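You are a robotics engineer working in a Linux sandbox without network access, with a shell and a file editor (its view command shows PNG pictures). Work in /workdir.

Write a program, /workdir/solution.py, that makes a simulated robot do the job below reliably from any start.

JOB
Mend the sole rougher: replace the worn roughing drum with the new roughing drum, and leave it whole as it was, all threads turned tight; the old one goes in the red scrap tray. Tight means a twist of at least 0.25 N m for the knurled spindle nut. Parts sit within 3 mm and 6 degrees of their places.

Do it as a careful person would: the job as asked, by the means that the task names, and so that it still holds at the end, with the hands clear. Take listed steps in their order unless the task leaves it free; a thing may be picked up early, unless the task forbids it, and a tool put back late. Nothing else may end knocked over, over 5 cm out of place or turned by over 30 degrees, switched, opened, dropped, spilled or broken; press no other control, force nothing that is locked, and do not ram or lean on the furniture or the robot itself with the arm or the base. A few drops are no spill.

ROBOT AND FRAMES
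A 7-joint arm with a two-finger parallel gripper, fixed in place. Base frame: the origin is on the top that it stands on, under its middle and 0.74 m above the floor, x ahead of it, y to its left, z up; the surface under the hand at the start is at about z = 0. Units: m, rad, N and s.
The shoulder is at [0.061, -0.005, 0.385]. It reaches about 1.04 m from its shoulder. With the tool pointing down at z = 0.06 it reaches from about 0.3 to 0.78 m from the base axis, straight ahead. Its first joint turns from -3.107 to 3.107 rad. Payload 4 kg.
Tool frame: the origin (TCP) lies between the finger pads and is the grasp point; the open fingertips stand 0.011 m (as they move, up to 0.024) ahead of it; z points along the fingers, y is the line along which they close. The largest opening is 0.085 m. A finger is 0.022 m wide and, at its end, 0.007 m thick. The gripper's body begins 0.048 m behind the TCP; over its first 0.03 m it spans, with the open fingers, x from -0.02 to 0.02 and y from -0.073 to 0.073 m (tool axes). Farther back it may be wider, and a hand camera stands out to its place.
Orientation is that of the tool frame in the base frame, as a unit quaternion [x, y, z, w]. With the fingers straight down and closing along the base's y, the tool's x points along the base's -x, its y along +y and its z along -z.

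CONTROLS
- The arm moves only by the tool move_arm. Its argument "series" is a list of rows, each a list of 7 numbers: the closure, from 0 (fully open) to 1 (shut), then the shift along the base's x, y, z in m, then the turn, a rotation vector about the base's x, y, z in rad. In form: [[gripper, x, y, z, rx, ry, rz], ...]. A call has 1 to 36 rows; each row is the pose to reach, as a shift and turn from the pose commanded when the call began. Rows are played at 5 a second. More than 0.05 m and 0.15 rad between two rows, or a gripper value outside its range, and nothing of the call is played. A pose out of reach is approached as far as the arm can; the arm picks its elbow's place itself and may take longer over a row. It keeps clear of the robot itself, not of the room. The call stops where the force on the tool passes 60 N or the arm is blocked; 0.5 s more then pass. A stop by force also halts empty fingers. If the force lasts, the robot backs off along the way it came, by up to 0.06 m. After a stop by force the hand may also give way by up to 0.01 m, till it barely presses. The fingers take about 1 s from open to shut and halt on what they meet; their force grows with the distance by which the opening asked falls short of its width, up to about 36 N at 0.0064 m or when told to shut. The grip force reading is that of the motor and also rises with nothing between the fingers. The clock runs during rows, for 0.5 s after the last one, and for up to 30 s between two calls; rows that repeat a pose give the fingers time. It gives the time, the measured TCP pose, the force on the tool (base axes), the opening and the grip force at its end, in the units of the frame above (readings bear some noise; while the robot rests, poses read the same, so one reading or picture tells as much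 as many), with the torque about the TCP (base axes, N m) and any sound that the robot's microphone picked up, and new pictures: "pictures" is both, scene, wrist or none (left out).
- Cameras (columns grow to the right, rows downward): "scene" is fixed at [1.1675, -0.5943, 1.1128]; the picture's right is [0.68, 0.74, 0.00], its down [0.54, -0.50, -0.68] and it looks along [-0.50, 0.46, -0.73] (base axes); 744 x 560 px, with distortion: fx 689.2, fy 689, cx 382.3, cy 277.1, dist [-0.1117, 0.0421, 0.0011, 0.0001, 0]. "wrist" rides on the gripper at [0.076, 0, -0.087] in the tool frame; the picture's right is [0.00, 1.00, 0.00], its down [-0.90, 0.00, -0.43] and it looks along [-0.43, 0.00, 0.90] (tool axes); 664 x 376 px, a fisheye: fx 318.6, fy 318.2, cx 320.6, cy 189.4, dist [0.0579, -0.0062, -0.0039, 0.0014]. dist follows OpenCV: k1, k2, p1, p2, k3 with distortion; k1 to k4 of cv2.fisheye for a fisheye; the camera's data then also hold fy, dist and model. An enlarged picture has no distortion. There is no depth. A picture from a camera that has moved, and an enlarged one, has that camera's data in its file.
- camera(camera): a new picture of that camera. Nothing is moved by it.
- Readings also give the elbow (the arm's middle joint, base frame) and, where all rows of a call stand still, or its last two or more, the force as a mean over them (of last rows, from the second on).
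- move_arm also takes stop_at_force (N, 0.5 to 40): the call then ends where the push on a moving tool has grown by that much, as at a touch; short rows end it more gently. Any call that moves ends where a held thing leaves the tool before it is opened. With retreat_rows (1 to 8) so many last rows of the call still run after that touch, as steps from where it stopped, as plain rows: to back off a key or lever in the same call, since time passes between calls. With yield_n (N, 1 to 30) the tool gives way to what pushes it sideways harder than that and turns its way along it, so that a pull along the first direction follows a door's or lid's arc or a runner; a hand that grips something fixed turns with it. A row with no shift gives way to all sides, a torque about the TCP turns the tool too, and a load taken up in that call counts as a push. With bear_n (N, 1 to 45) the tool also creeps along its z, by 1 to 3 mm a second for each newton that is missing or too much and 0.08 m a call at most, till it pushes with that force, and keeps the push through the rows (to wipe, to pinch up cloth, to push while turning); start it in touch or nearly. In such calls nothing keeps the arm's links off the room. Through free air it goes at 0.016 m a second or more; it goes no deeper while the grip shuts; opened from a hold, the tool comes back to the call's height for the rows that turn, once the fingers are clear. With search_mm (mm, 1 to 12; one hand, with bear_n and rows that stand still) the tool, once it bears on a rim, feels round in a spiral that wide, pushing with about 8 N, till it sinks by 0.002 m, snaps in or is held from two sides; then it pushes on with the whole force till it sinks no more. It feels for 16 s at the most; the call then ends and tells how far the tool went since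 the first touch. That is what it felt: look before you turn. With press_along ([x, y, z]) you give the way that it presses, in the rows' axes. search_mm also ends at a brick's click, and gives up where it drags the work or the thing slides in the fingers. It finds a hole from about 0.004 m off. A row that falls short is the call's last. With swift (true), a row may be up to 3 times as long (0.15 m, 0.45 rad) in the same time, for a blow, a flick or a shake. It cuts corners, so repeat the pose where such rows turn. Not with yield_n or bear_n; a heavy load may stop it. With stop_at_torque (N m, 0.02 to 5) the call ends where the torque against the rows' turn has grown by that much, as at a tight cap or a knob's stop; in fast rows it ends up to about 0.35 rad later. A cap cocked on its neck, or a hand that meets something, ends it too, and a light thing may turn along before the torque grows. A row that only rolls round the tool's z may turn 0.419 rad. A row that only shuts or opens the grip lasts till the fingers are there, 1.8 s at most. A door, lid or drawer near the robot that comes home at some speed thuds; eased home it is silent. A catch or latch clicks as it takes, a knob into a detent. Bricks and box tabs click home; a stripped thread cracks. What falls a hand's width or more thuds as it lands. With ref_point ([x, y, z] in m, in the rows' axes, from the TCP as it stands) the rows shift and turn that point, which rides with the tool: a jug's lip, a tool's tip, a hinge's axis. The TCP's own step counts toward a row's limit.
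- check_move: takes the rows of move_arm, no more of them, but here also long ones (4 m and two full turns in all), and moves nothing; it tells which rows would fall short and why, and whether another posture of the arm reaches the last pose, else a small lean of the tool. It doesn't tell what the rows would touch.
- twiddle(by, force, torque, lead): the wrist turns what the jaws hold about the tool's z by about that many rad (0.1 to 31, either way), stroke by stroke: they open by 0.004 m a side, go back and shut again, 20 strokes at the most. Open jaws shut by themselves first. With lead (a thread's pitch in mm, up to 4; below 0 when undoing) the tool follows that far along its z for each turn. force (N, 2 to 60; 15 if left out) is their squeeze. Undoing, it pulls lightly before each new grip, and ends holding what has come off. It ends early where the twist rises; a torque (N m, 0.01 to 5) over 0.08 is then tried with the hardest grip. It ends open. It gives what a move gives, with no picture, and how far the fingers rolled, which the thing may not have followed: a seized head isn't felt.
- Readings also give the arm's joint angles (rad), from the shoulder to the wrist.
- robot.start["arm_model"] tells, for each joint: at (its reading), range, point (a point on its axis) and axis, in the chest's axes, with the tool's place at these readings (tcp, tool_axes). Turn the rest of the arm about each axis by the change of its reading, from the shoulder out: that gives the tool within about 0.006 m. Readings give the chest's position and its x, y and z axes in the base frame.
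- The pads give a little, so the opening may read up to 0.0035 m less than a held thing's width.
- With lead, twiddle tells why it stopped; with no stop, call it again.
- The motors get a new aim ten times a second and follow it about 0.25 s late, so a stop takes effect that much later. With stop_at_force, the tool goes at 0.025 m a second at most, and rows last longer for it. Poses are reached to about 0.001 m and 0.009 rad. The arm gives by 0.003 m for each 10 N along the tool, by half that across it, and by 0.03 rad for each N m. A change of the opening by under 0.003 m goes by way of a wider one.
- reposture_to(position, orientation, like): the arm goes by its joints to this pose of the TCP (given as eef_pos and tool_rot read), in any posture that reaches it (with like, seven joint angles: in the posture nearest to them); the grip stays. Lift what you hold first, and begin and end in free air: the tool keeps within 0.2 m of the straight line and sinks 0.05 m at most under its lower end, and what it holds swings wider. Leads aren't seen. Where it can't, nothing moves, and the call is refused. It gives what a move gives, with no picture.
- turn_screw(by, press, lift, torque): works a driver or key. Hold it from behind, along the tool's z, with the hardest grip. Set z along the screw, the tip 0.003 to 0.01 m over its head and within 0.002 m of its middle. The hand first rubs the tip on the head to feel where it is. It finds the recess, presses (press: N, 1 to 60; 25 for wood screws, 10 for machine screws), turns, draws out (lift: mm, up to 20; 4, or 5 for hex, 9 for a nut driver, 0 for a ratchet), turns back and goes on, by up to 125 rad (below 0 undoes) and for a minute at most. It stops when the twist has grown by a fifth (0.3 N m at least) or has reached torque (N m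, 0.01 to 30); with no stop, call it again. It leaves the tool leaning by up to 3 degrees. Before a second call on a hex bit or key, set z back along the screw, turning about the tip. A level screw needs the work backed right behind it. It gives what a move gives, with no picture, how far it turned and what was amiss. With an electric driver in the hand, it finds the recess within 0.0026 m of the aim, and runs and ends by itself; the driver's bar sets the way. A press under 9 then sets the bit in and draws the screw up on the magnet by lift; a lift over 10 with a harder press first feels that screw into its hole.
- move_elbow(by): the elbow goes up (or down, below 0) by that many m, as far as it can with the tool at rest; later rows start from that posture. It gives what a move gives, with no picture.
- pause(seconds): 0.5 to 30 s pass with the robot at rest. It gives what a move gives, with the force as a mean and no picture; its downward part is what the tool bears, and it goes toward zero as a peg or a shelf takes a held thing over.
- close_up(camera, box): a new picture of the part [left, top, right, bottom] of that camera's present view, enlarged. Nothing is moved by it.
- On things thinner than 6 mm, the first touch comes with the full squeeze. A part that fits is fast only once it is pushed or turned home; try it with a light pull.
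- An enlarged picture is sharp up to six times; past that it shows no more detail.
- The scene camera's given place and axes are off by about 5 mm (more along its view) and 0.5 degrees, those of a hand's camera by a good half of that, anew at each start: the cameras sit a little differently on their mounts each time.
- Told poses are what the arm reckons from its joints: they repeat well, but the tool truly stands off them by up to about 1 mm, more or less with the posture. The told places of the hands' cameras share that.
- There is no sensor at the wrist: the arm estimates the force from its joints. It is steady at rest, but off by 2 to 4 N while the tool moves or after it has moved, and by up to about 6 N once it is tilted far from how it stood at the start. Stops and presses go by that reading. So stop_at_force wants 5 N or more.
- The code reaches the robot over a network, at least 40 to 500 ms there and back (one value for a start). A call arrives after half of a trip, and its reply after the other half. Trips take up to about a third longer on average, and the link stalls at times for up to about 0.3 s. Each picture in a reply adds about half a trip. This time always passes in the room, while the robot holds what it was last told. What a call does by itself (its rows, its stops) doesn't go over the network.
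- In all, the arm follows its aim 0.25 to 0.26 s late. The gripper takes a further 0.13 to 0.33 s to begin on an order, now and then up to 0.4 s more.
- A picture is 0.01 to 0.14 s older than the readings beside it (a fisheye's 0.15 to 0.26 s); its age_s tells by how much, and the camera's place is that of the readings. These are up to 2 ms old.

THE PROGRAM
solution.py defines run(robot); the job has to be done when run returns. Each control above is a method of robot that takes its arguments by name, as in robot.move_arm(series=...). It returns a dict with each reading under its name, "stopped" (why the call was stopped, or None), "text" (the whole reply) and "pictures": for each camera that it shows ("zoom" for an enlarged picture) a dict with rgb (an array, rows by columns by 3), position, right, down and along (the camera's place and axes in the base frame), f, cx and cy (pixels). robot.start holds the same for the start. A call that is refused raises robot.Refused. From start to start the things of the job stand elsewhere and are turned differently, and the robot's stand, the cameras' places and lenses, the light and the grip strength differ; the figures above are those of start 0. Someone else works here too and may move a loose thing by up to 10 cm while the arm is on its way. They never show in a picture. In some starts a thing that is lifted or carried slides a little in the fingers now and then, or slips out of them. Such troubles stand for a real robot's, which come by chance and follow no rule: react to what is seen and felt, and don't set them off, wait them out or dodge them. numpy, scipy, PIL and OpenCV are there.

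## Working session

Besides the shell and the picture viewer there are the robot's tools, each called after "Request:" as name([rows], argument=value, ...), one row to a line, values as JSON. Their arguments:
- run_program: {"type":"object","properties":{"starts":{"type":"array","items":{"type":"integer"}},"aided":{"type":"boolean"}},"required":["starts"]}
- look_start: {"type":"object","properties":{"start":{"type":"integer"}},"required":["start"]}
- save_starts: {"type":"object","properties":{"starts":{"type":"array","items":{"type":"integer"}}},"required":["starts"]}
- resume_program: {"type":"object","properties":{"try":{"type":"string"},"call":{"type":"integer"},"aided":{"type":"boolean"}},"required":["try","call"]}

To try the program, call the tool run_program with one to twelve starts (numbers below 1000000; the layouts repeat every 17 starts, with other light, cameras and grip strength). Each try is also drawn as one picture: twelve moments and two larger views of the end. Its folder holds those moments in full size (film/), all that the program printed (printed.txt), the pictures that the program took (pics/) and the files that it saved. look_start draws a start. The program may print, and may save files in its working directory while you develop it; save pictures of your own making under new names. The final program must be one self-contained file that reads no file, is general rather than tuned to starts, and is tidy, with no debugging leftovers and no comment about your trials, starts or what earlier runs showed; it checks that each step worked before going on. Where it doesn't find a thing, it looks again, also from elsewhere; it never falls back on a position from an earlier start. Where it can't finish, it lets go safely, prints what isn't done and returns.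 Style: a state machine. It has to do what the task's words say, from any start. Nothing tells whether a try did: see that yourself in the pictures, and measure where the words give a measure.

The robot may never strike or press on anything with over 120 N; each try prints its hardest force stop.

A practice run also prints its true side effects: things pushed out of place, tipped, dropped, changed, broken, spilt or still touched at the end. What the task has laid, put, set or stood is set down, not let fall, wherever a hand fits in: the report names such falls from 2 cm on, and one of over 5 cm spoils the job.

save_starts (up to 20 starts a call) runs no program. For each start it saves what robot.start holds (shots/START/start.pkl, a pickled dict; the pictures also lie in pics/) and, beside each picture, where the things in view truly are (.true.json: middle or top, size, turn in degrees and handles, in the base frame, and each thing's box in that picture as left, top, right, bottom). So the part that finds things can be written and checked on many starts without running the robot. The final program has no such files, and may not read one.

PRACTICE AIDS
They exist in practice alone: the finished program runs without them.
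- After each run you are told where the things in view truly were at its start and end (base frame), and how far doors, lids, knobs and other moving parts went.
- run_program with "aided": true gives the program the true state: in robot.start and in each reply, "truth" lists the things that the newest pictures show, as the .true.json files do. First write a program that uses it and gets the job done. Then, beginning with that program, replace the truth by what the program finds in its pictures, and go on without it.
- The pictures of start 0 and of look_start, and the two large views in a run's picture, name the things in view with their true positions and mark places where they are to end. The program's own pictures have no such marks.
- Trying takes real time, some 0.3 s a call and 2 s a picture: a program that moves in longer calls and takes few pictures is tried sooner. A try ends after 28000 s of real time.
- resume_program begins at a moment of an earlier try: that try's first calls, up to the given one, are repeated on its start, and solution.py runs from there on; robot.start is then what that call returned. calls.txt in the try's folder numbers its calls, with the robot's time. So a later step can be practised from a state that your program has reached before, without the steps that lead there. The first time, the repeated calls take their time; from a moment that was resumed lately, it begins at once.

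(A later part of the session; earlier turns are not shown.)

```bash
cd /workdir && sed -n 1,330p dev/e_job.py
```

```text
# ---------------------------------------------------------------- the parts and how they are held

Hold = collections.namedtuple("Hold", "centre width floor headings")
Grasp = collections.namedtuple("Grasp", "cost tool pose hold")
ALL_ROUND = np.arange(24) * np.pi / 12
SQUEEZE = 0.0055
PITCH, THREAD_START = 1.75, 0.138
SNUG, FIRM = 0.35, 1.2  # twists at which screwing stops; the fingers slip on the nut before the second one
TILT_RANGE = (-0.8, 1.05)


@dataclasses.dataclass(eq=False)
class Part:
    name: str
    shape: Shape
    seat: float  # height of its foot on the machine
    holds: list  # the usual one first; the fingertips keep above a hold's floor
    period: float = 0.0  # the least turn about its axis after which it looks the same; 0 for a round part
    tilt: float = 0.0  # the hand's usual tilt, which keeps the palm off the spindle
    reversible: bool = False


guard = Part("guard", GUARD, GUARD_SEAT, [Hold((0, 0.012, 0.137), 0.014, 0.130, (0, np.pi)),
                                         Hold((0, 0.012, 0.137), 0.042, 0.130, (np.pi / 2, -np.pi / 2))], 2 * np.pi)
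nut = Part("spindle nut", NUT, 0.128, [Hold((0, 0, 0.011), 0.036, 0.003, ALL_ROUND)], np.pi / 5)
flange = Part("clamp flange", FLANGE, 0.116, [Hold((0, 0, 0.006), 0.0405, 0.002, ALL_ROUND)], reversible=True)
brush = Part("brass brush", BRUSH, 0.092, [Hold((0, 0, 0.018), 0.0343, 0.0135, ALL_ROUND),
                                           Hold((0, 0, 0.006), 0.070, 0.002, ALL_ROUND)])
spacer = Part("spacer", SPACER, 0.078, [Hold((0, 0, 0.007), 0.0285, 0.002, ALL_ROUND)], reversible=True)
worn_drum, new_drum = (
    Part(name, shape, 0.042, [Hold((0, 0, 0.018), 0.0507, 0.005, ALL_ROUND)], tilt=0.61, reversible=True)
    for name, shape in (("worn drum", WORN_DRUM), ("new drum", NEW_DRUM)))

ASIDE, IN_TRAY, SEATED = "laid aside", "put in the scrap tray", "fitted to the machine"
STACK = [spacer, brush, flange, nut, guard]
STEPS = [*((part, ASIDE) for part in reversed(STACK)), (worn_drum, IN_TRAY),
         *((part, SEATED) for part in [new_drum, *STACK])]

LEVEL = (0.01, 0.01, 0.001, 0, 0, 0.15)
LOOSE = (0.01, 0.01, 0.01, 0.15, 0.15, 0.15)
GRIPPED = (0.001, 0.001, 0.002, 0.015, 0.015, 0.1)
GLIMPSED, SEEN, PLAIN = 0.33, 0.42, 0.51  # ratings of a sighting
BENCH = np.mgrid[-0.45:0.45:0.01, -0.32:0.2:0.01, :1].squeeze(-1).T  # spots on the table, in the machine's frame


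def hand_on(hold, heading, tilt):
    """The tool's pose in the frame of a part that it grips."""
    tool = frame(hold.centre) @ backed(hand_pose((0, 0, 0), heading, tilt), fingertip(hold.width) - hold.width / 7)
    return raised(tool, hold.floor - lowest_fingertip(tool, hold)) if abs(tilt) < 1.1 else tool


def opening_for(hold):
    return min(WIDEST, hold.width + 0.018)


def lowest_fingertip(tool, hold):
    corners = [(x, y, fingertip(hold.width)) for x in (-0.011, 0.011) for y in (-hold.width / 2, hold.width / 2)]
    return apply(tool, corners)[:, 2].min()


def bottom_of(part, pose):
    return apply(pose, part.shape.points)[:, 2].min()


def turned_over(part, pose):
    return pose @ frame(part.shape.middle, (np.pi, 0, 0)) @ frame(-part.shape.middle)


def swivelled(pose, pivot, turn):
    return frame(pivot, turn) @ frame(-pivot) @ pose


def stances(part, leans, level):
    """The ways in which a part may rest on a level, at some leans of its axis, with its middle over the origin."""
    poses = []
    for lean in leans:
        if part.reversible and lean > np.pi / 2:
            continue
        steep = abs(np.sin(lean)) < 0.01
        rolls = np.arange(8) * np.pi / 4 if part is guard and not steep else [0]
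        period = part.period if steep else np.pi if part.reversible and lean == np.pi / 2 else 2 * np.pi
        for turn, roll in itertools.product(turns_of(part.shape, period), rolls):
            pose = turn @ frame(turn=(0, lean, 0)) @ upright(0, 0, 0, roll) @ frame(-part.shape.middle)
            poses.append(raised(pose, level - bottom_of(part, pose)))
    return poses


# ---------------------------------------------------------------- the job

State = enum.Enum("State", "SURVEY CHOOSE APPROACH GRASP UNSCREW LIFT CARRY LOWER SCREW RELEASE "
                           "HUNT GIVE_UP FINISH DONE")


class Mending:
    """The state machine: each state is the method of its name, and gives the next state."""

    def __init__(self, robot):
        self.arm = Arm(robot)
        self.steps = list(STEPS)
        self.machine = self.tray = self.leaflet = None
        self.scene_shift = np.eye(4)
        self.spots = self.room = None  # places on the table, and how much bare table lies round each
        self.places = {}  # where each part was last seen or put
        self.grip = self.held = None  # the chosen grasp, and the part's pose in the tool frame while it is held
        self.goal = self.setting = None  # where the held part is going, and the pose that it is to have there
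        self.failures = []  # tool poses that did not work in this step
        self.troubles, self.tight = 0, False
        self.fallen = self.examined = False  # what has befallen the part since it was last gripped

    @property
    def part(self):
        return self.steps[0][0]

    def run(self):
        state = State.SURVEY
        while state is not State.DONE:
            try:
                state = getattr(self, state.name.lower())()
            except (Setback, self.arm.robot.Refused) as setback:
                state = self.recover(state, setback)

    def recover(self, state, setback):
        print(f"{state.name.lower()} ({self.part.name if self.steps else 'end'}): {setback}")
        self.troubles += 1
        if state in (State.GIVE_UP, State.FINISH):
            return State.FINISH if state is State.GIVE_UP else State.DONE
        if isinstance(setback, Dropped):
            self.places[self.part], self.held, self.fallen = self.arm.tool @ self.held, None, True
        if isinstance(setback, Hindered) and state in (State.APPROACH, State.GRASP):
            self.failures.append(self.grip.tool)
        if self.troubles > 10:
            return State.GIVE_UP
        if state is State.SURVEY:
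            return State.SURVEY
        return State.HUNT if self.held is None else State.LIFT

    # ------------------------------------------------------------ what is where

    def bodies(self, without=None):
        fixed = [(BASE, self.machine), (SPINDLE, self.machine), (WALLS, self.machine), (ROBOT_STAND, np.eye(4)),
                 (TRAY_WALLS, self.tray), (LEAFLET_STAND, self.leaflet)]
        loose = [(part.shape, pose) for part, pose in self.places.items() if part is not without]
        return [(shape, pose) for shape, pose in fixed + loose if pose is not None]

    def on_axis(self, pose):
        return apart(pose, self.machine) < 0.005 and pose[2, 3] > 0.025 and lean_of(pose) < 0.3

    def achieved(self, part, goal):
        pose = self.places[part]
        if goal == IN_TRAY:
            middle = apply(inverse(self.tray) @ pose, part.shape.middle)
            return np.abs(middle[:2]).max() < 0.045 and middle[2] < 0.036
        if goal == ASIDE:
            cramped = self.fallen and self.room_at(pose[None, :3, 3], part)[0] < -0.025
            return lean_of(pose) < 0.1 and pose[2, 3] < 0.003 and not cramped
        seat = raised(self.machine, part.seat)
        turned = abs(wrap(yaw_of(pose) - yaw_of(seat))) if part is guard else 0
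        return (np.linalg.norm(pose[:3, 3] - seat[:3, 3]) < 0.003 and max(lean_of(pose), turned) < 0.07
                and (self.tight or part is not nut))

    def room_at(self, spots, part):
        """By how much the part, stood on each spot, would leave more room than the fingers need."""
        others = [body for body in self.bodies(part) if body[0] is not GUARD] + [(TRAY, self.tray)]
        room = distance_to(others, spots * (1, 1, 0) + 0.003 * UP)
        if part is not guard and guard in self.places:
            room = np.minimum(room, np.linalg.norm(spots[:, :2] - self.places[guard][:2, 3], axis=1) - 0.09)
        return room - self.footprint(part)

    @staticmethod
    def footprint(part):
        return 0.085 if part is guard else part.shape.points[:, 0].max() + 0.03

    def parking_spots(self, part):
        """Free places in easy reach, with their costs: the tall guard keeps off the work, the rest off the edge."""
        def away(place):
            return np.linalg.norm(self.spots[:, :2] - place[:2], axis=1)

        room = np.minimum(self.room - self.footprint(part), self.room_at(self.spots, part))
        reach, way = away(SHOULDER), away(self.machine[:, 3])
        merit = np.interp(room, (-0.1, 0, 0.015), (-3, 0, 0.15)) + np.minimum(self.room, 0.09)
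        merit -= np.interp(reach, (0, 0.3, 0.37, 0.62, 0.68, 1), (6, 0.2, 0, 0, 0.2, 6))
        if part is guard:
            work = np.minimum(away(self.tray[:, 3]), away(self.places[new_drum][:, 3]))
            merit += 0.5 * np.minimum(work, 0.2) - 0.3 * np.abs(way - 0.3)
        else:
            merit += 0.4 * np.minimum(apply(inverse(self.machine), self.spots)[:, 1], 0) - 0.3 * way
        for _ in range(10):
            spot = self.spots[merit.argmax()]
            yield frame(spot), -3 * merit.max()
            merit[away(spot) < 0.04] = -np.inf

    def table_votes(self, view):
        """For each spot: 1 where the view shows bare table, -2 where it shows something else, 0 where it is hidden."""
        pixels = view.project(self.spots)
        seen = look_up(view.open, pixels) * ~hidden_by(self.bodies(), view.pose[:3, 3], self.spots)
        return seen * (3.0 * (look_up(view.colours, pixels) >> list(COLOURS).index("table") & 1) - 2)

    def balance(self, camera, views):
        """Finds a camera's colour cast and exposure from the way that it shows the table."""
        rgb = np.vstack([look_up(view.image, view.project(self.spots))[self.table_votes(view) > 0] for view in views])
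        if len(rgb) > 50:
            self.arm.gains[camera] = TABLE_RGB / np.percentile(rgb, 40, axis=0)
        for view in views:
            view.sort_colours(self.arm.gains[camera])

    def map_table(self, views):
        """Finds how much bare table lies round each spot."""
        bare = sum(map(self.table_votes, views)).reshape(BENCH.shape[:2]) > 0
        self.room = 0.01 * cv2.distanceTransform(np.pad(np.uint8(bare), 1), cv2.DIST_L2, 5)[1:-1, 1:-1].ravel()

    # ------------------------------------------------------------ looking

    def travel(self, target):
        load = np.zeros((0, 3)) if self.held is None else apply(self.held, self.part.shape.points[::5])
        self.arm.travel(target, ON_TABLE + self.bodies(), load)

    def look_over(self, position, height, roll, cameras="wrist"):
        """A picture of a place from above, with the hand leant and drawn back no more than reach and room demand."""
        above, options = hand_pose((*position[:2], height), azimuth(position) + roll), []
        for lean, axis, back in itertools.product((0, 0.25, 0.5, 0.75), circle(1, 8), (0, 0.1, 0.2)):
            tool = backed(swivelled(above, position * (1, 1, 0), np.r_[lean * axis, 0]), back)
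            options.append((strain(tool) + 10 * lean + 40 * back, tool))
        for cost, tool in sorted(options, key=lambda option: option[0]):
            if cost < np.inf and gaps([tool], hand_spheres(WIDEST), ON_TABLE + self.bodies()).min() > 0.04:
                self.travel(tool)
                return self.arm.look(cameras)
        raise Hindered("there is no view of the place")

    def scene_view(self):
        view = self.arm.view("scene")
        view.pose = self.scene_shift @ view.pose
        return view

    def look_about(self, first):
        """Pictures from above one place on the bench after another, beginning with the given one."""
        if self.machine is None:
            way = first[:2] - SHOULDER[:2]
            places = [np.r_[SHOULDER[:2] + reach * way / np.linalg.norm(way), 0] for reach in (0.3, 0.55)]
        else:
            grid = apply(self.machine, list(itertools.product((-0.4, -0.14, 0.14, 0.42), (-0.1, 0.22), [0])))
            reach = np.linalg.norm((grid - SHOULDER)[:, :2], axis=1)
            places = sorted(grid[(reach > 0.2) & (reach < 0.9)], key=lambda place: np.linalg.norm(place - first))
        for place in [first, *places]:
            with contextlib.suppress(Hindered):
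                views = [self.look_over(place, 0.38, -1.2), self.look_over(place, 0.38, 1.2, "both")]
                yield place, views + [self.scene_view()]

    def find_machine(self):
        def batches():
            yield [self.arm.view(camera) for camera in ("scene", "wrist") if camera in self.arm.reading["pictures"]]
            yield from (views for _, views in self.look_about(self.arm.aim[:3, 3]))

        for views in batches():
            sighting = best_of(search(MACHINE, [view], turns_of(MACHINE), SHOULDER, 0.85, LEVEL) for view in views)
            if sighting.rating > SEEN:
                return sighting.pose
        raise Setback("the machine is nowhere to be seen")

    def calibrate(self, views):
        """Finds the machine's exact pose together with the error of the wrist camera's mount."""
        stance = upright(0, 0, 0, yaw_of(self.machine))
        seeming = [search(MACHINE, [view], [stance], self.machine[:3, 3], 0.02, LEVEL) for view in views]
        if min(sighting.rating for sighting in seeming) < 0.25:
            raise Setback("the machine does not show from all sides")
        places = np.array([sighting.pose[:3, 3] * (1, 1, 0) for sighting in seeming])
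        axes = np.array([np.hstack([np.eye(3), -view.pose[:3, :3]]) for view in views])
        solved = np.linalg.solve(np.einsum("vij,vik->jk", axes, axes) + np.diag([0, 0, 9, 0.1, 0.1, 0.1]),
                                 np.einsum("vij,vi->j", axes, places))
        for view in views:
            view.pose = view.pose @ frame(solved[3:])
        start = upright(*solved[:2], 0, yaw_of(seeming[0].pose))
        sighting = fit(MACHINE, start, views, (0.003, 0.003, 0.0003, 0, 0, 0.03), (),
                       (0.004,) * 3 + (0.006,) * 3, (6, 5, 4, 3, 2, 2))
        if sighting.rating < SEEN:
            raise Setback("the views of the machine do not agree")
        for view in views:
            view.pose = view.pose @ sighting.mount
        self.machine, self.arm.mount = sighting.pose, self.arm.mount @ frame(solved[3:]) @ sighting.mount

    def find_on_table(self, name, shape, turns, views, around):
        """Looks for a standing thing in the given pictures, and then from elsewhere."""
        others = [body for body in self.bodies() if body[0] is not TRAY_WALLS or shape is not TRAY]
        for place, views in itertools.chain([(around, views)], self.look_about(around)):
            for batch in [views, *([view] for view in views)]:
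                sighting = search(shape, batch, turns, place, 0.55, LEVEL, others)
                if sighting.rating > SEEN:
                    return sighting.pose
        raise Setback(f"the {name} is nowhere to be seen")

    def sight(self, view):
        """Looks for the part where it is believed to be, or as far from there as someone may have pushed it."""
        part, pose = self.part, self.places[self.part]
        standing, threaded = lean_of(pose) < 0.01, self.on_axis(pose)
        turns = turns_of(part.shape, part.period if standing and not (threaded and part is guard) else 0)
        stance = shifted(pose, -pose[:3, 3] * (1, 1, 0))
        doubt = (0.001, 0.001, 0.004, 0.02, 0.02, 0.15) if threaded else LEVEL if standing else np.divide(LOOSE, 4)
        if threaded:
            return best_of(fit(part.shape, pose @ turn, [view], doubt, self.bodies(part)) for turn in turns)
        found = [fit(part.shape, pose, [view], doubt, self.bodies(part))]
        for extent in (0.01, 0.13):
            found += candidates(part.shape, [view], [turn @ stance for turn in turns], pose[:3, 3], extent, doubt,
                                self.bodies(part))
            if best_of(found).rating > 0.65:
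                break
        return best_of(found)

    def measure_held(self, view):
        """Finds how the part sits between the fingers now, as it may have slid down or swivelled; tells if it shows."""
        part, tool, centre = self.part, self.arm.tool, self.grip.hold.centre
        before, hinge = tool @ self.held, tool[:3, 1]
        pivot = apply(before, centre)

        def likelihood(sighting):
            rating, pose = sighting[:2]
            change = np.r_[apply(pose, centre) - pivot, turn_between(before, pose) @ hinge]
            return rating - 0.015 * np.sum((change / (0.003, 0.003, 0.01, 0.1)) ** 2)

        changes = itertools.product(turns_of(part.shape, part.period if part is nut else 0),
                                    np.linspace(-0.12, 0.12, 7 if part is guard else 3), np.linspace(-0.012, 0.004, 5))
        guesses = [raised(swivelled(before @ turn, pivot, by * hinge), rise) for turn, by, rise in changes]
        scans = sorted((view.scan(part.shape, pose, 0.0005 * tool[:3, :2].T) for pose in guesses), key=likelihood)
        poses = [before, *(pose for _, pose in scans[-6:])]
        best = max((fit(part.shape, pose, [view], GRIPPED, self.bodies()) for pose in poses), key=likelihood)
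        if best.rating > GLIMPSED:
            twist = 0 if part is guard else turn_between(before, best.pose) @ before[:3, 2]
            self.held = inverse(tool) @ best.pose @ frame(turn=-twist * UP)
        return best.rating
```

```bash
cd /workdir && sed -n 331,800p dev/e_job.py
```

```text
    def find_fallen(self, views, around, extent, guesses=()):
        """Sightings of the part in any position, the best first: on the table, the tray, the base or the spindle."""
        part, machine, others = self.part, self.machine[:3, 3], self.bodies(self.part)
        stacked = [bottom_of(other, pose) + 2 * other.shape.middle[2] for other, pose in self.places.items()
                   if other not in (part, guard) and self.on_axis(pose)]
        levels = [(0.0, around, extent), (0.015, self.tray[:3, 3], 0.06), (BLOCK_TOP, machine, 0.1),
                  *((level, machine, 0.03) for level in (max(stacked, default=new_drum.seat), SPINDLE_TOP))]
        levels = [(level, *min((around, extent), region, key=lambda square: square[1])) for level, *region in levels
                  if np.abs(region[0] - around)[:2].max() < extent + region[1]]
        found = [self.weighed(fit(part.shape, pose, views, LOOSE, others, reaches=(9, 6, 4, 3, 2, 2)))
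                 for pose in guesses]
        for leans in ((0, np.pi / 2, np.pi), np.radians((25, 55, 115, 150))):
            for level, *square in levels:
                found += map(self.weighed, candidates(part.shape, views, stances(part, leans, level), *square,
                                                      LOOSE, others))
            if best_of(found).rating > (0.7 if guesses else 0.6):
                break
        return sorted(found, key=lambda sighting: -sighting.rating)

    def weighed(self, sighting):
        """The sighting, rated lower if the part would float, be sunk into something or lie under the robot."""
        shape, pose, others = self.part.shape, sighting.pose, self.bodies(self.part)
        middle = apply(pose, shape.middle)
        if overlaps(shape, pose, others) or ROBOT_STAND.hides(middle + UP, middle[None]).any():
            return sighting._replace(rating=0.0)
        points = apply(pose, shape.points)
        supports = ON_TABLE + [body for body in others if body[0] not in (LEAFLET_STAND, ROBOT_STAND)]
        gap = max(distance_to(supports, points).min(), -distance_to(ON_TABLE + [(BASE, self.machine)], points).min())
        credit = 1 if self.on_axis(pose) else np.interp(gap, (0.005, 0.015), (1, 0.5))
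        return sighting._replace(rating=credit * sighting.rating)

    def leads(self, lost):
        """Poses in which the part seems to lie, as seen from high above: at most three new ones from each place."""
        known = []
        for place, views in self.look_about(lost):
            enough = len(known) + 3
            for lead in self.find_fallen(views[:2], place, 0.35):
                middle = apply(lead.pose, self.part.shape.middle)
                fresh = all(np.linalg.norm(middle - other) > 0.015 for other in known)
                if fresh and lead.rating > 0.3 and len(known) < enough:
                    known.append(middle)
                    yield lead.pose

    def examine(self, pose):
        """Looks from close by and from three sides at where the part seems to lie."""
        part, middle = self.part, apply(pose, self.part.shape.middle)
        self.places[part] = pose
        views = [self.look_over(middle, middle[2] + part.shape.radius + 0.09, roll) for roll in (1.3, 0, -1.3)]
        return best_of(self.find_fallen(views, middle, 0.015, [pose, turned_over(part, pose)]))

    def settled(self, pose):
        """The pose, stood exactly upright on the table or centred on the spindle if it nearly is so."""
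        part = self.part
        if part.reversible and lean_of(pose) > np.pi / 2:
            pose = turned_over(part, pose)
        if lean_of(pose) < 0.12 and abs(pose[2, 3]) < 0.004:
            return upright(*pose[:2, 3], 0, yaw_of(pose))
        if self.on_axis(pose) and part is not guard:
            return upright(*self.machine[:2, 3], pose[2, 3], yaw_of(pose))
        return pose

    # ------------------------------------------------------------ planning

    def cheapest(self, options, lift):
        """The grasp with the least cost, once reach, nearness to other things and earlier failures count in."""
        bodies, rated = self.bodies(self.part), []
        spheres = {hold.width: hand_spheres(opening_for(hold)) for hold in self.part.holds}
        for option in options:
            tool = option.tool
            cost = option.cost + max(strain(pose) for pose in (tool, backed(tool, 0.12), raised(tool, lift)))
            cost += sum(2 for pose in self.failures if apart(pose, tool) < 0.02
                        and np.linalg.norm(turn_between(pose, tool)) < 0.3)
            if cost < np.inf and gaps([tool], spheres[option.hold.width], ON_TABLE).min() > -0.001:
                rated.append(option._replace(cost=cost))
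        best = None
        for option in sorted(rated, key=lambda option: option.cost):
            if best is not None and option.cost > best.cost:
                break
            sweep = [move(option.tool, by) for move in (backed, raised) for by in (0, 0.015, 0.035, 0.06, 0.09, 0.12)]
            gap = gaps(sweep, spheres[option.hold.width], bodies)
            cost = option.cost + 1500 * (np.maximum(0, 0.015 - gap) ** 2).sum()
            if gap.min() > -0.003 and (best is None or cost < best.cost):
                best = option._replace(cost=cost)
        return best

    def destination(self):
        part, goal = self.steps[0]
        return raised(self.tray, TRAY_FLOOR) if goal == IN_TRAY else raised(self.machine, part.seat)

    def best_setting(self, place, hold, tool_for):
        """The easiest turn at which to set the part on a place; tool_for gives the tool's pose for the part's."""
        keyed = self.part is guard
        yaws = [0] if keyed and self.on_axis(place) else wrap(ALL_ROUND)
        settings = [upright(*place[:3, 3], yaw_of(self.machine) + yaw) for yaw in yaws]
        options = [Grasp(keyed * abs(yaw), tool_for(setting), setting, hold) for yaw, setting in zip(yaws, settings)]
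        return self.cheapest(options, self.hover_height(place))

    def upright_grasps(self):
        """The ways to grip the standing part, at a cost that counts in how well they serve at its destination."""
        part, pose = self.part, self.places[self.part]
        for hold, extra, sign in itertools.product(part.holds, (0, 0.3, 0.6), (1, -1)):
            tilt, onward = sign * (part.tilt + extra), 0.0
            for heading in hold.headings:
                grip = hand_on(hold, heading, tilt)
                if (self.steps[0][1] != ASIDE or part is guard) and (part is guard or heading == 0):
                    best = self.best_setting(self.destination(), hold, lambda setting: setting @ grip)
                    onward = 6.0 if best is None else best.cost
                cost = 3 * (hold is not part.holds[0]) + 4 * extra + 2 * (tilt < 0) + onward
                yield Grasp(cost + 4 * abs(tilt - np.clip(tilt, *TILT_RANGE)), pose @ grip, pose, hold)

    def askew_grasps(self):
        """The ways to grip a part that is not upright, best such that it can be set down erect."""
        part, seen = self.part, self.places[self.part]
        poses = [seen, turned_over(part, seen)] if part.reversible else [seen]
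        for pose, hold, tilt in itertools.product(poses, part.holds, np.arange(-2.6, 2.65, 0.1)):
            for heading in hold.headings:
                tool = pose @ hand_on(hold, heading, tilt)
                if tool[2, 2] < -0.25 and tool[2, 0] > -0.75 and abs(tool[2, 1]) < 0.7:
                    tool = raised(tool, max(0.0, bottom_of(part, pose) + 0.0015 - lowest_fingertip(tool, hold)))
                    cost = 12 * abs(tilt - np.clip(tilt, *TILT_RANGE)) + 3 * abs(tool[2, 1]) + 0.5 * abs(tilt)
                    unsuited = part is brush and (hold is part.holds[0]) == (abs(tilt) > 1.1)
                    yield Grasp(cost + 30 * unsuited, tool, pose, hold)

    def plan_grasp(self):
        pose = self.places[self.part]
        options = self.upright_grasps() if lean_of(pose) < 0.3 else self.askew_grasps()
        self.grip = self.cheapest(options, self.hover_height(pose))
        if self.grip is None:
            raise Setback("it cannot be reached")

    def placing(self, setting):
        """The tool's pose that gives the held part its setting, or comes as near to that as the hand can tilt."""
        tool, hold = setting @ inverse(self.held), self.grip.hold
        heading, tilt = heading_of(tool), np.arctan2(tool[2, 0], -tool[2, 2])
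        screwing = self.part is nut and self.goal == SEATED
        palm = np.array([sphere for sphere in hand_spheres(hold.width) if sphere[2] < -0.05])
        if screwing or abs(tilt) > 1.3 or gaps([tool], palm, ON_TABLE).min() < 0.004:
            for lesser in [0] if screwing else np.linspace(np.clip(tilt, -1.3, 1.3), 0, 30):
                tool = hand_pose((0, 0, 0), heading, lesser)
                pose = tool @ self.held
                tool = shifted(tool, setting[:3, 3] - (*pose[:2, 3], bottom_of(self.part, pose)))
                if gaps([tool], palm, ON_TABLE).min() > 0.004:
                    break
        return raised(tool, max(0.0, 0.0005 - lowest_fingertip(tool, hold)))

    def plan_setting(self):
        """Chooses where and at which turn the held part goes down, and gives the tool's pose for that."""
        part, goal = self.steps[0]
        grip = inverse(self.grip.pose) @ self.grip.tool
        tilt = np.arccos(np.clip(-grip[2, 2], -1, 1))
        fit_for_goal = self.grip.hold is part.holds[0] and lean_of(self.grip.pose) < 0.3
        fit_for_goal &= part is not nut or (tilt < 0.1 and lean_of(frame(turn=(np.pi, 0, 0)) @ self.held) < 0.12)
        choices, options = [(goal, self.destination(), 0)] if goal != ASIDE and fit_for_goal else [], []
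        for self.goal, place, cost in choices + [(ASIDE, *spot) for spot in self.parking_spots(part)]:
            best = self.best_setting(place, self.grip.hold, self.placing)
            if best is not None:
                options.append(best._replace(cost=best.cost + cost))
                if self.goal != ASIDE or best.cost < 2:
                    break
        if not options:
            raise Setback("there is no place to put it")
        _, tool, self.setting, _ = min(options, key=lambda option: option.cost)
        return tool

    def hover_height(self, place):
        """How far over its place a part has to be before it may move sideways."""
        clear = max(0.0, SPINDLE_TOP + (0.03 if self.part is guard else 0.02) - place[2, 3])
        return clear if apart(place, self.machine) < 0.06 else min(clear, 0.055)

    # ------------------------------------------------------------ the states

    def survey(self):
        self.machine, self.places = None, {}
        self.machine = self.find_machine()
        self.places = {guard: raised(self.machine, guard.seat)}
        middle = self.machine[:3, 3]
        tour = ((0.38, -np.pi / 2), (0.26, -np.pi / 2), (0.26, 0), (0.26, np.pi / 2), (0.38, np.pi / 2))
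        views = [*(self.look_over(middle, *stop) for stop in tour), self.look_over(middle, 0.38, 0, "both")]
        self.calibrate(views)
        self.places = {part: raised(self.machine, part.seat) for part in [worn_drum, *STACK]}
        self.spots = apply(self.machine, BENCH.reshape(-1, 3))
        scene, wide = self.arm.view("scene"), [views[0], *views[4:]]
        self.balance("wrist", views)
        self.balance("scene", [scene])
        stance = upright(0, 0, 0, yaw_of(self.machine))
        seeming = search(MACHINE, [scene], [stance], middle, 0.03, LEVEL)
        if seeming.rating > SEEN:
            self.scene_shift = self.machine @ inverse(seeming.pose)
            wide.append(self.scene_view())
        behind = apply(self.machine, (0, 0.25, 0))
        leaflet = search(LEAFLET, wide, [upright(0, 0, 0, yaw) @ stance for yaw in np.arange(-0.56, 0.6, 0.07)],
                         behind, 0.35, LEVEL, self.bodies())
        self.leaflet = leaflet.pose if leaflet.rating > 0.25 else None
        self.tray = self.find_on_table("scrap tray", TRAY, turns_of(TRAY, np.pi / 2), wide, middle)
        self.places[new_drum] = self.find_on_table(new_drum.name, NEW_DRUM, [np.eye(4)], wide, middle)
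        self.map_table(views)
        return State.CHOOSE

    def choose(self):
        """Goes on to the first step that is not done; what has fallen into its place is set down there again."""
        while self.steps and self.achieved(*self.steps[0]):
            if self.fallen and self.steps[0][1] != ASIDE and self.troubles < 6:
                break
            self.steps.pop(0)
            self.troubles, self.failures, self.fallen, self.examined = 0, [], False, False
        return State.APPROACH if self.steps else State.FINISH

    def approach(self):
        """Comes down on a loose part in two stages and looks at each, as it may be moved meanwhile."""
        part = self.part
        for _ in range(5):
            self.plan_grasp()
            self.arm.width = opening_for(self.grip.hold)
            if self.on_axis(self.places[part]):
                self.travel(backed(self.grip.tool, 0.04 + max(0.0, SPINDLE_TOP - self.grip.tool[2, 3])))
                return State.GRASP
            self.travel(backed(self.grip.tool, 0.12))
            if self.home_in(0.12, 0.01) and self.home_in(0.04, 0.004):
                return State.GRASP
            self.arm.line(backed(self.grip.tool, 0.12))
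        raise Setback("it does not keep still")

    def home_in(self, distance, tolerance):
        """Looks from behind the grasp; tells whether the part is near where it was, and if so corrects the grasp."""
        part = self.part
        self.arm.line(backed(self.grip.tool, distance))
        believed, sighting = self.places[part], self.sight(self.arm.look())
        if self.examined and sighting.rating < PLAIN:  # one poor view does not outweigh those from three sides
            return True
        if sighting.rating < SEEN:
            raise Setback("it is not where it was")
        self.places[part] = found = self.settled(sighting.pose)
        pivot, moved = (apply(pose, part.shape.middle) for pose in (believed, found))
        swing = np.cross(believed[:3, 2], found[:3, 2]) * np.sign(believed[:3, 2] @ found[:3, 2])
        swing = turn_between(believed, found) if part is guard else swing
        change = shifted(swivelled(np.eye(4), pivot, swing), moved - pivot)
        if np.linalg.norm((moved - pivot)[:2]) > tolerance or np.linalg.norm(swing) > 0.2:
            return False
        self.grip = self.grip._replace(tool=change @ self.grip.tool, pose=change @ self.grip.pose)
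        return True

    def grasp(self):
        tool, hold = self.grip.tool, self.grip.hold
        self.arm.line(backed(tool, 0.03))
        if self.arm.press_to(tool, 8) and np.linalg.norm((self.arm.aim - tool)[:3, 3]) > 0.002:
            self.failures.append(tool)
            raise Setback("the fingers have met something")
        if self.part is nut and self.on_axis(self.grip.pose):
            return State.UNSCREW
        return self.close_on(hold.width - SQUEEZE, inverse(tool) @ self.grip.pose)

    def close_on(self, width, held):
        self.arm.set_fingers(width)
        if abs(self.arm.reading["opening"] - self.grip.hold.width) > 0.004:
            self.failures.append(self.grip.tool)
            raise Setback("the fingers have not closed on it")
        self.arm.held_width, self.held, self.fallen, self.examined = self.grip.hold.width, held, False, False
        del self.places[self.part]
        return State.LIFT

    def unscrew(self):
        self.tight, options = False, {}
        for _ in range(5):
            why = self.arm.twiddle(by=-25, force=20, lead=-0.85 * PITCH, **options)
            if "come off" in why:
                state = self.close_on(self.grip.hold.width - 0.0072, inverse(self.grip.tool) @ self.grip.pose)
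                unwound = raised(self.grip.tool, self.arm.aim[2, 3] + 0.004 - self.grip.tool[2, 3])
                self.arm.travel(unwound, ON_TABLE)
                return state
            options = {"torque": 1.5} if why else {}
        raise Setback("it does not come off")

    def lift(self):
        pose = self.arm.aim @ self.held
        foot = frame((*pose[:2, 3], bottom_of(self.part, pose)))
        self.arm.line(raised(self.arm.aim, self.hover_height(foot)), 0.015)
        return State.CARRY

    def carry(self):
        """Takes the part over its place, and looks at how it is held and, at the tray, where that now stands."""
        for _ in range(5):
            tool = self.plan_setting()
            if self.goal != IN_TRAY:
                self.travel(raised(tool, self.hover_height(self.setting)))
                self.measure_held(self.arm.look())
                if np.linalg.norm(turn_between(tool, self.placing(self.setting))) < 0.08:
                    return State.LOWER
                continue
            self.travel(raised(tool, 0.14))
            for height in (0.14, 0.06):
                self.arm.line(raised(self.placing(self.setting), height))
                view = self.arm.look()
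                self.measure_held(view)
                before, self.tray = self.tray, self.sight_tray(view)
                self.setting[:2, 3] = self.tray[:2, 3]
                if apart(before, self.tray) > 0.01:
                    break
            else:
                return State.LOWER
        raise Setback("it, or its place, does not keep still")

    def sight_tray(self, view):
        turns, around = turns_of(TRAY, np.pi / 2), self.tray[:3, 3]
        others = [body for body in self.bodies() if body[0] is not TRAY_WALLS]
        others.append((self.part.shape, self.arm.tool @ self.held))
        sighting = best_of([fit(TRAY, self.tray, [view], LEVEL, others),
                            search(TRAY, [view], turns, around, 0.13, LEVEL, others)])
        return sighting.pose if sighting.rating > SEEN else self.find_on_table("scrap tray", TRAY, turns, [], around)

    def lower(self):
        """Lowers the part till it rests, and makes sure that it has come all the way down."""
        part, fitting = self.part, self.goal == SEATED
        rest = THREAD_START if part is nut and fitting else self.setting[2, 3]
        tool = raised(self.placing(self.setting), rest - self.setting[2, 3])
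        self.arm.line(raised(tool, 0.015 + (SPINDLE_TOP - rest if fitting else 0)))
        for _ in range(4):
            if not self.arm.press_to(raised(tool, -0.009), 12 if fitting else 8):
                break
            short = self.arm.aim[2, 3] - tool[2, 3]
            if short > 0.0025 and self.measure_held(self.arm.look()) > GLIMPSED:
                short = bottom_of(part, self.arm.tool @ self.held) - rest
            if short < (0.003 if fitting else 0.008):
                return State.SCREW if part is nut and fitting else State.RELEASE
            if not fitting:
                break
            self.arm.feel_down()
            tool = shifted(tool, (self.arm.aim - tool)[:3, 3] * (1, 1, 0))
        self.failures.append(tool)
        raise Setback("it has not come to rest in its place")

    def screw(self):
        """Feels the nut into the mouth of the thread, so that it stays on when the fingers let go between strokes."""
        self.arm.feel_down()
        start, why = self.arm.aim[2, 3], ""
        self.held, self.arm.held_width, self.places[nut] = None, None, self.setting
        while not why and start - self.arm.aim[2, 3] < SPINDLE_TOP - nut.seat + 0.002:
            why = self.arm.twiddle(by=25, force=30, lead=PITCH, torque=SNUG)
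        self.tight = "torque asked for" in why and start - self.arm.aim[2, 3] > 0.003
        if self.tight:
            self.arm.twiddle(by=2, force=60, torque=FIRM)
        return State.RELEASE

    def release(self):
        """Lets go, backs off and looks at where the part has come to lie."""
        part = self.part
        toppling = self.held is not None and lean_of(self.arm.aim @ self.held) > 0.3
        self.places[part], self.held = self.setting, None
        self.arm.set_fingers(self.grip.hold.width + 0.014)
        self.arm.line(backed(self.arm.aim, 0.07), 0.015)
        if toppling:
            return State.HUNT
        sighting = self.sight(self.arm.look())
        if sighting.rating < SEEN:
            raise Setback("it is not seen where it was put")
        self.places[part] = self.settled(sighting.pose) if self.goal != IN_TRAY else sighting.pose
        if self.goal == self.steps[0][1] and not self.achieved(*self.steps[0]):
            raise Setback("it does not sit as it should")
        return State.CHOOSE

    def hunt(self):
        """Follows up the leads to a part whose place is in doubt, till one of them is beyond doubt."""
        part, found = self.part, []
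        self.arm.set_fingers(max(self.arm.width, self.arm.reading["opening"] + 0.012))
        self.arm.rise(min(0.3, self.arm.aim[2, 3] + 0.07))
        lost = self.places[part][:3, 3]
        self.places[part] = frame(lost * (1, 1, 0)) if part is guard else self.places[part]
        self.arm.width = WIDEST
        for pose in self.leads(lost):
            with contextlib.suppress(Hindered):
                found.append(self.examine(pose))
            if best_of(found).rating > (SEEN if part is guard else PLAIN):
                break
        if best_of(found).rating < SEEN:
            print(f"The {part.name} is nowhere to be seen.")
            return State.GIVE_UP
        self.places[part], self.examined = self.settled(best_of(found).pose), True
        return State.CHOOSE

    def give_up(self):
        """Sets down whatever is still held."""
        if self.held is not None:
            self.steps.insert(0, (self.part, ASIDE))
            try:
                for state in (self.lift, self.carry, self.lower, self.release):
                    state()
            finally:
                self.steps.pop(0)
        return State.FINISH

    def finish(self):
        for part, goal in self.steps:
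            print(f"Not done: the {part.name} is not {goal}.")
        if not self.steps:
            print("The sole rougher is mended.")
        self.arm.set_fingers(max(self.arm.width, self.arm.reading["opening"] + 0.012))
        self.arm.rise(0.34)
        return State.DONE


def run(robot):
    Mending(robot).run()
```

```bash
cd /workdir && cat /tmp/g2.py; cat /tmp/g0.txt; cat /tmp/g1.txt; cat dev/bench.py; cat dev/z_log.py dev/z_drop.py dev/z_guard.py; ls runs | tail -30
```

```text
exec(open('/workdir/dev/bench.py').read())
import sys
F='0/025 1/028 2/025 4/027 5/025 6/027 6/069 6/122 8/052 0/031 1/034 2/031 4/033 5/031 6/033 6/075 6/128 8/058'.split()
ims=[]
for a in F[int(sys.argv[1])*9:][:9]:
    f='/workdir/runs/025_start%s/fallen_%s.pkl'%tuple(a.split('/'))
    m,vs,t,d=fallen(f); p=m.part; t0=time.time(); args=d['args']
    if len(args)==2: vs=vs[:2]; args=(args[0],.35); m.places[guard]=frame(args[0]*(1,1,0))
    s=best_of(m.find_fallen(vs,*args))
    print(a,'rated %.2f'%s.rating,error(m,s.pose,t),'%.0fs'%(time.time()-t0),flush=True)
    for v in vs[:2]:
        c=v.project(np.array(t['centre'])).astype(int); r=130 if len(args)==3 else 65; box=(max(c[0]-r,0),max(c[1]-r,0)); box=box+(box[0]+2*r,box[1]+2*r)
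        ims.append(crop(v,[(p.shape,s.pose)] if s.pose is not None else [],a+' %.2f'%s.rating,box,1 if r>100 else 2) if 0 else cv2.resize(crop(v,[(p.shape,s.pose)] if s.pose is not None else [],a+' %.2f'%s.rating,box,2),None,fx=80/r,fy=80/r,interpolation=cv2.INTER_AREA))
sheet(ims,6,f'/tmp/g{sys.argv[1]}.png')
0/025 rated 0.51 (array([ 1.54, -0.6 , -1.05]), np.float64(2.888352084770702)) 65s
1/028 rated 0.42 (array([19.99, -5.61, 25.4 ]), np.float64(1.3793724088550334)) 52s
0/031 rated 0.32 (array([-21.35,  -9.73,  27.72]), np.float64(-19.055935402594315)) 11s
1/034 rated 0.35 (array([ 1.85, -3.13, -1.45]), np.float64(2.88844673418798)) 22s
2/031 rated 0.64 (array([ 0.37, -0.22, -0.15]), np.float64(0.7752699119519662)) 11s
4/033 rated 0.63 (array([-0.89, -0.81, -0.89]), np.float64(0.46379097095810096)) 11s
5/031 rated 0.69 (array([ 0.68, -0.14, -0.13]), np.float64(0.4649895396646997)) 12s
6/033 rated 0.74 (array([0.25, 0.14, 0.1 ]), np.float64(0.4441477948993082)) 4s
6/075 rated 0.69 (array([0.79, 0.01, 0.06]), np.float64(0.19411003779646308)) 12s
6/128 rated 0.50 (array([1.94, 0.44, 0.27]), np.float64(1.4671567260872393)) 20s
8/058 rated 0.71 (array([-1.46, -1.04,  0.32]), np.float64(0.14465182620365624)) 10s
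exec(open('/workdir/dev/data.py').read())
PARTS={p.name:p for p in [guard,nut,flange,brush,spacer,worn_drum,new_drum]}
TN={'guard':'spindle guard','spindle nut':'knurled spindle nut','clamp flange':'clamp flange','brass brush':'brass brush','spacer':'spindle spacer','worn drum':'worn roughing drum','new drum':'new roughing drum'}
def load(f):
    d=pickle.load(open(f,'rb'))
    class R: start=dict(eef_pos=d['tool'][:3,3],tool_rot=Rotation.from_matrix(d['tool'][:3,:3]).as_quat(),opening=d['w'],pictures={'wrist':d['pic']})
    m=Mending(R); m.arm.gains=d.get('gains') or gains_of(os.path.dirname(f)); m.arm.mount=d['mount']; m.machine,m.tray,m.leaflet=d['machine'],d['tray'],d['leaflet']
    m.places={PARTS[k]:v for k,v in d['places'].items()}; p=PARTS[d['part']]; m.steps=[(p,d['goal'])]
    m.grip=Grasp(0,None,None,p.holds[d['hold']]); m.held=d.get('held')
    t=[t for t in d['truth'] or [] if t['name']==TN[d['part']]]
    return m,m.arm.view(),(t[0] if t else None),d
def error(m,pose,t):
    if t is None or pose is None: return np.zeros(3),0
    return (apply(pose,m.part.shape.middle)-t['centre'])*1e3,np.degrees(lean_of(pose))-t['tilt']
def crop(v,bodies,label,box=(170,90,470,340),scale=2):
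    im=draw(v,bodies,scale,False)[box[1]*scale:box[3]*scale,box[0]*scale:box[2]*scale].copy(); cv2.putText(im,label,(5,20),0,.6,(0,0,255),2); return im
def fallen(f):
    m,_,t,d=load(f); vs=[]
    for lens,pose,op in d['views']:
        v=View(lens,m.arm.gains['wrist']); v.pose=pose; v.open=op; v.colours=v.colours*op; vs.append(v)
    return m,vs,t,d


# ---- DEV ONLY
import json as _json, time as _time, pickle as _pickle
np.set_printoptions(precision=1,suppress=True,linewidth=200)
_N={'guard':'spindle guard','spindle nut':'knurled spindle nut','clamp flange':'clamp flange','brass brush':'brass brush','spacer':'spindle spacer','worn drum':'worn roughing drum','new drum':'new roughing drum'}
_LIMIT=800
class _Tap:
    def __init__(s,r):
        s.r=r; s.start=r.start; s.Refused=r.Refused; s.log=[]; s.tag='start'; s.n=0; s.out=open('trace.txt','w'); s.truth=None; s.note(r.start)
    def note(s,x):
        if x.get('pictures'):
            s.truth=x.get('truth')
            s.log.append(dict(tag=s.tag,call=s.n,tool=frame(x['eef_pos'],Rotation.from_quat(x['tool_rot']).as_rotvec()).tolist(),w=x['opening'],cams=list(x['pictures']),truth=x.get('truth')))
            _json.dump(s.log,open('log.json','w'))
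    def say(s,*a): print(*a,file=s.out,flush=True)
    def __getattr__(s,name):
        def call(**k):
            assert s.n<_LIMIT,'too many calls'
            x=getattr(s.r,name)(**k); s.n+=1; s.note(x)
            extra=[l[:150] for l in x['text'].split('\n') if l and not l.startswith('joints allow') and l.split(':')[0] not in ('mean force','time_s','eef_pos','tool_rot','contact_force','moment','opening','grasp_force','joint angles','elbow','chest position','chest axes')]
            s.say(f"  {s.n} {name}[{len(k.get('series',[]))}{' '+k['pictures'] if 'pictures' in k else ''}] t={x['time_s']} p={x['eef_pos']} F={x['contact_force']} w={x['opening']} g={x['grasp_force']} q={np.round(x['joint angles'],2).tolist()}",extra or '')
            return x
        return call
    def err(s,part,pose):
        if pose is None: return 'none'
        for t in s.truth or []:
            if t['name']==_N[part.name]:
                return f"err={(apply(pose,part.shape.middle)-t['centre'])*1e3} lean={np.degrees(lean_of(pose)):.1f}/{t['tilt']}"+(f" yaw={np.degrees(wrap((yaw_of(pose)-np.radians(t['yaw']))*2*np.pi/part.period))*part.period/2/np.pi:.1f}" if part.period else '')
        return f'at={pose[:3,3]*1e3} lean={np.degrees(lean_of(pose)):.1f}'
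def _wrap(cls,name,before=None,after=None):
    f=getattr(cls,name)
    def g(self,*a,**k):
        if before: before(self,*a)
        r=f(self,*a,**k)
        if after: after(self,r,*a)
        return r
    setattr(cls,name,g)
def _hook(tap):
    for st in State:
        if st is not State.DONE:
            def b(m,st=st):
                tap.tag=st.name.lower()+' '+(m.part.name if m.steps else ''); tap.say('STATE',tap.tag,m.steps[0][1] if m.steps else '')
                if st is State.GRASP: tap.say('  grip cost %.2f'%m.grip.cost,np.round(joints_for(m.grip.tool),2).tolist())
            _wrap(Mending,st.name.lower(),b)
    _wrap(Mending,'sight',lambda m,v:dump('sight',m,v),lambda m,r,v:tap.say(f'  SIGHT {tap.tag} {r.rating:.2f}',tap.err(m.part,r.pose)))
    def bf(m,views,*a): dump('fallen',m,None,views=[(v.lens,v.pose,v.open) for v in views],args=a)
    _wrap(Mending,'find_fallen',bf,lambda m,r,*a:(tap.say(f'  FALLEN {tap.tag} {best_of(r).rating:.2f}',tap.err(m.part,best_of(r).pose)),))
    def dump(kind,m,v,**k):
        pic={a:b for a,b in m.arm.reading['pictures']['wrist'].items()}
        _pickle.dump(dict(pic=pic,tool=m.arm.tool,w=m.arm.reading['opening'],mount=m.arm.mount,gains=m.arm.gains,part=m.part.name,goal=m.steps[0][1],tag=tap.tag,call=tap.n,truth=tap.truth,machine=m.machine,tray=m.tray,leaflet=m.leaflet,places={p.name:q for p,q in m.places.items()},hold=int(m.grip is not None and m.grip.hold is not m.part.holds[0]),**k),open(f'{kind}_{tap.n:03d}.pkl','wb'))
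    def bh(m,v): m._h=m.held; dump('held',m,v,held=m.held)
    _wrap(Mending,'measure_held',bh,lambda m,r,v:tap.say(f'  HELD {tap.tag} {r:.2f} shift={(m.held-m._h)[:3,3]*1e3}',tap.err(m.part,m.arm.tool@m.held)))
    _wrap(Mending,'calibrate',None,lambda m,r,v:tap.say('  CAL',m.machine[:3,3]*1e3,'%.2f'%np.degrees(yaw_of(m.machine)),m.arm.mount[:3,3]*1e3,np.round(np.degrees(turn_between(np.eye(4),m.arm.mount)),2).tolist(),tap.err(guard,raised(m.machine,.034))))
    _wrap(Mending,'survey',None,lambda m,r:tap.say('  SURVEY tray',m.tray[:3,3]*1e3,'leaflet',None if m.leaflet is None else m.leaflet[:3,3]*1e3,'drum',m.places[new_drum][:3,3]*1e3,'gains',m.arm.gains['wrist']*100,m.arm.gains['scene']*100))
    _wrap(Mending,'recover',lambda m,st,e:(tap.say('SETBACK',st,repr(e)),print('call',tap.n,end=' ')))
    _wrap(Arm,'unwind',lambda a,h,b:tap.say('  UNWIND'))
def run(robot):
    tap=_Tap(robot); _hook(tap); m=Mending(tap); m.run(); tap.say('END',m.steps==[]); print('cpu %.0f'%_time.process_time())

# ---- DEV ONLY: deliberate drops
_LIMIT=1100
_run0=run
_ODDS=lambda part: 0.0 if part is guard else 0.6
_PHASES=(.3,.6,.1)
def run(robot):
    rng=np.random.default_rng(int(abs(robot.start['pictures']['scene']['position'][0])*1e6))
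    st=dict(m=None,plan={},arm=None)
    play0=Arm.play
    def armed(name):
        f=getattr(Mending,name)
        def g(m):
            st['m']=m; key=len(m.steps)
            if key not in st['plan']: st['plan'][key]=rng.choice(['lift','carry','lower'],p=_PHASES) if rng.random()<_ODDS(m.part) else None
            st['arm']=name if st['plan'][key]==name else None
            try: return f(m)
            finally: st['arm']=None
        setattr(Mending,name,g)
    for n in ('lift','carry','lower'): armed(n)
    def play(a,poses,**o):
        if st['arm'] and a.held_width and (len(poses)>2 or st['arm']=='lower'):
            name=st['arm']; st['arm']=None; st['plan'][len(st['m'].steps)]=None
            k=int(rng.integers(max(1,int(.6*len(poses))) if name=='lift' else 1,len(poses)+1)); play0(a,poses[:k],**o)
            w=a.held_width; a.set_fingers(w+.006); print('DROP',name,st['m'].part.name,np.round(a.aim[:3,3],3).tolist(),end=' ')
            raise Dropped('let fall')
        return play0(a,poses,**o)
    Arm.play=play
    _run0(robot)
STEPS=[(guard,ASIDE),(guard,SEATED)]*3
_ODDS=lambda part:1.0
_PHASES=(.45,.4,.15)
035_start428
035_start429
035_start430
038_start411
039_start300
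039_start421
039_start432
039_start433
039_start434
039_start435
039_start436
039_start437
040_start432
041_start500
041_start501
041_start502
041_start503
041_start504
041_start505
041_start506
041_start507
041_start508
041_start509
041_start510
041_start511
042_start503
042_start506
043_start503
044_start503
045_start503
```

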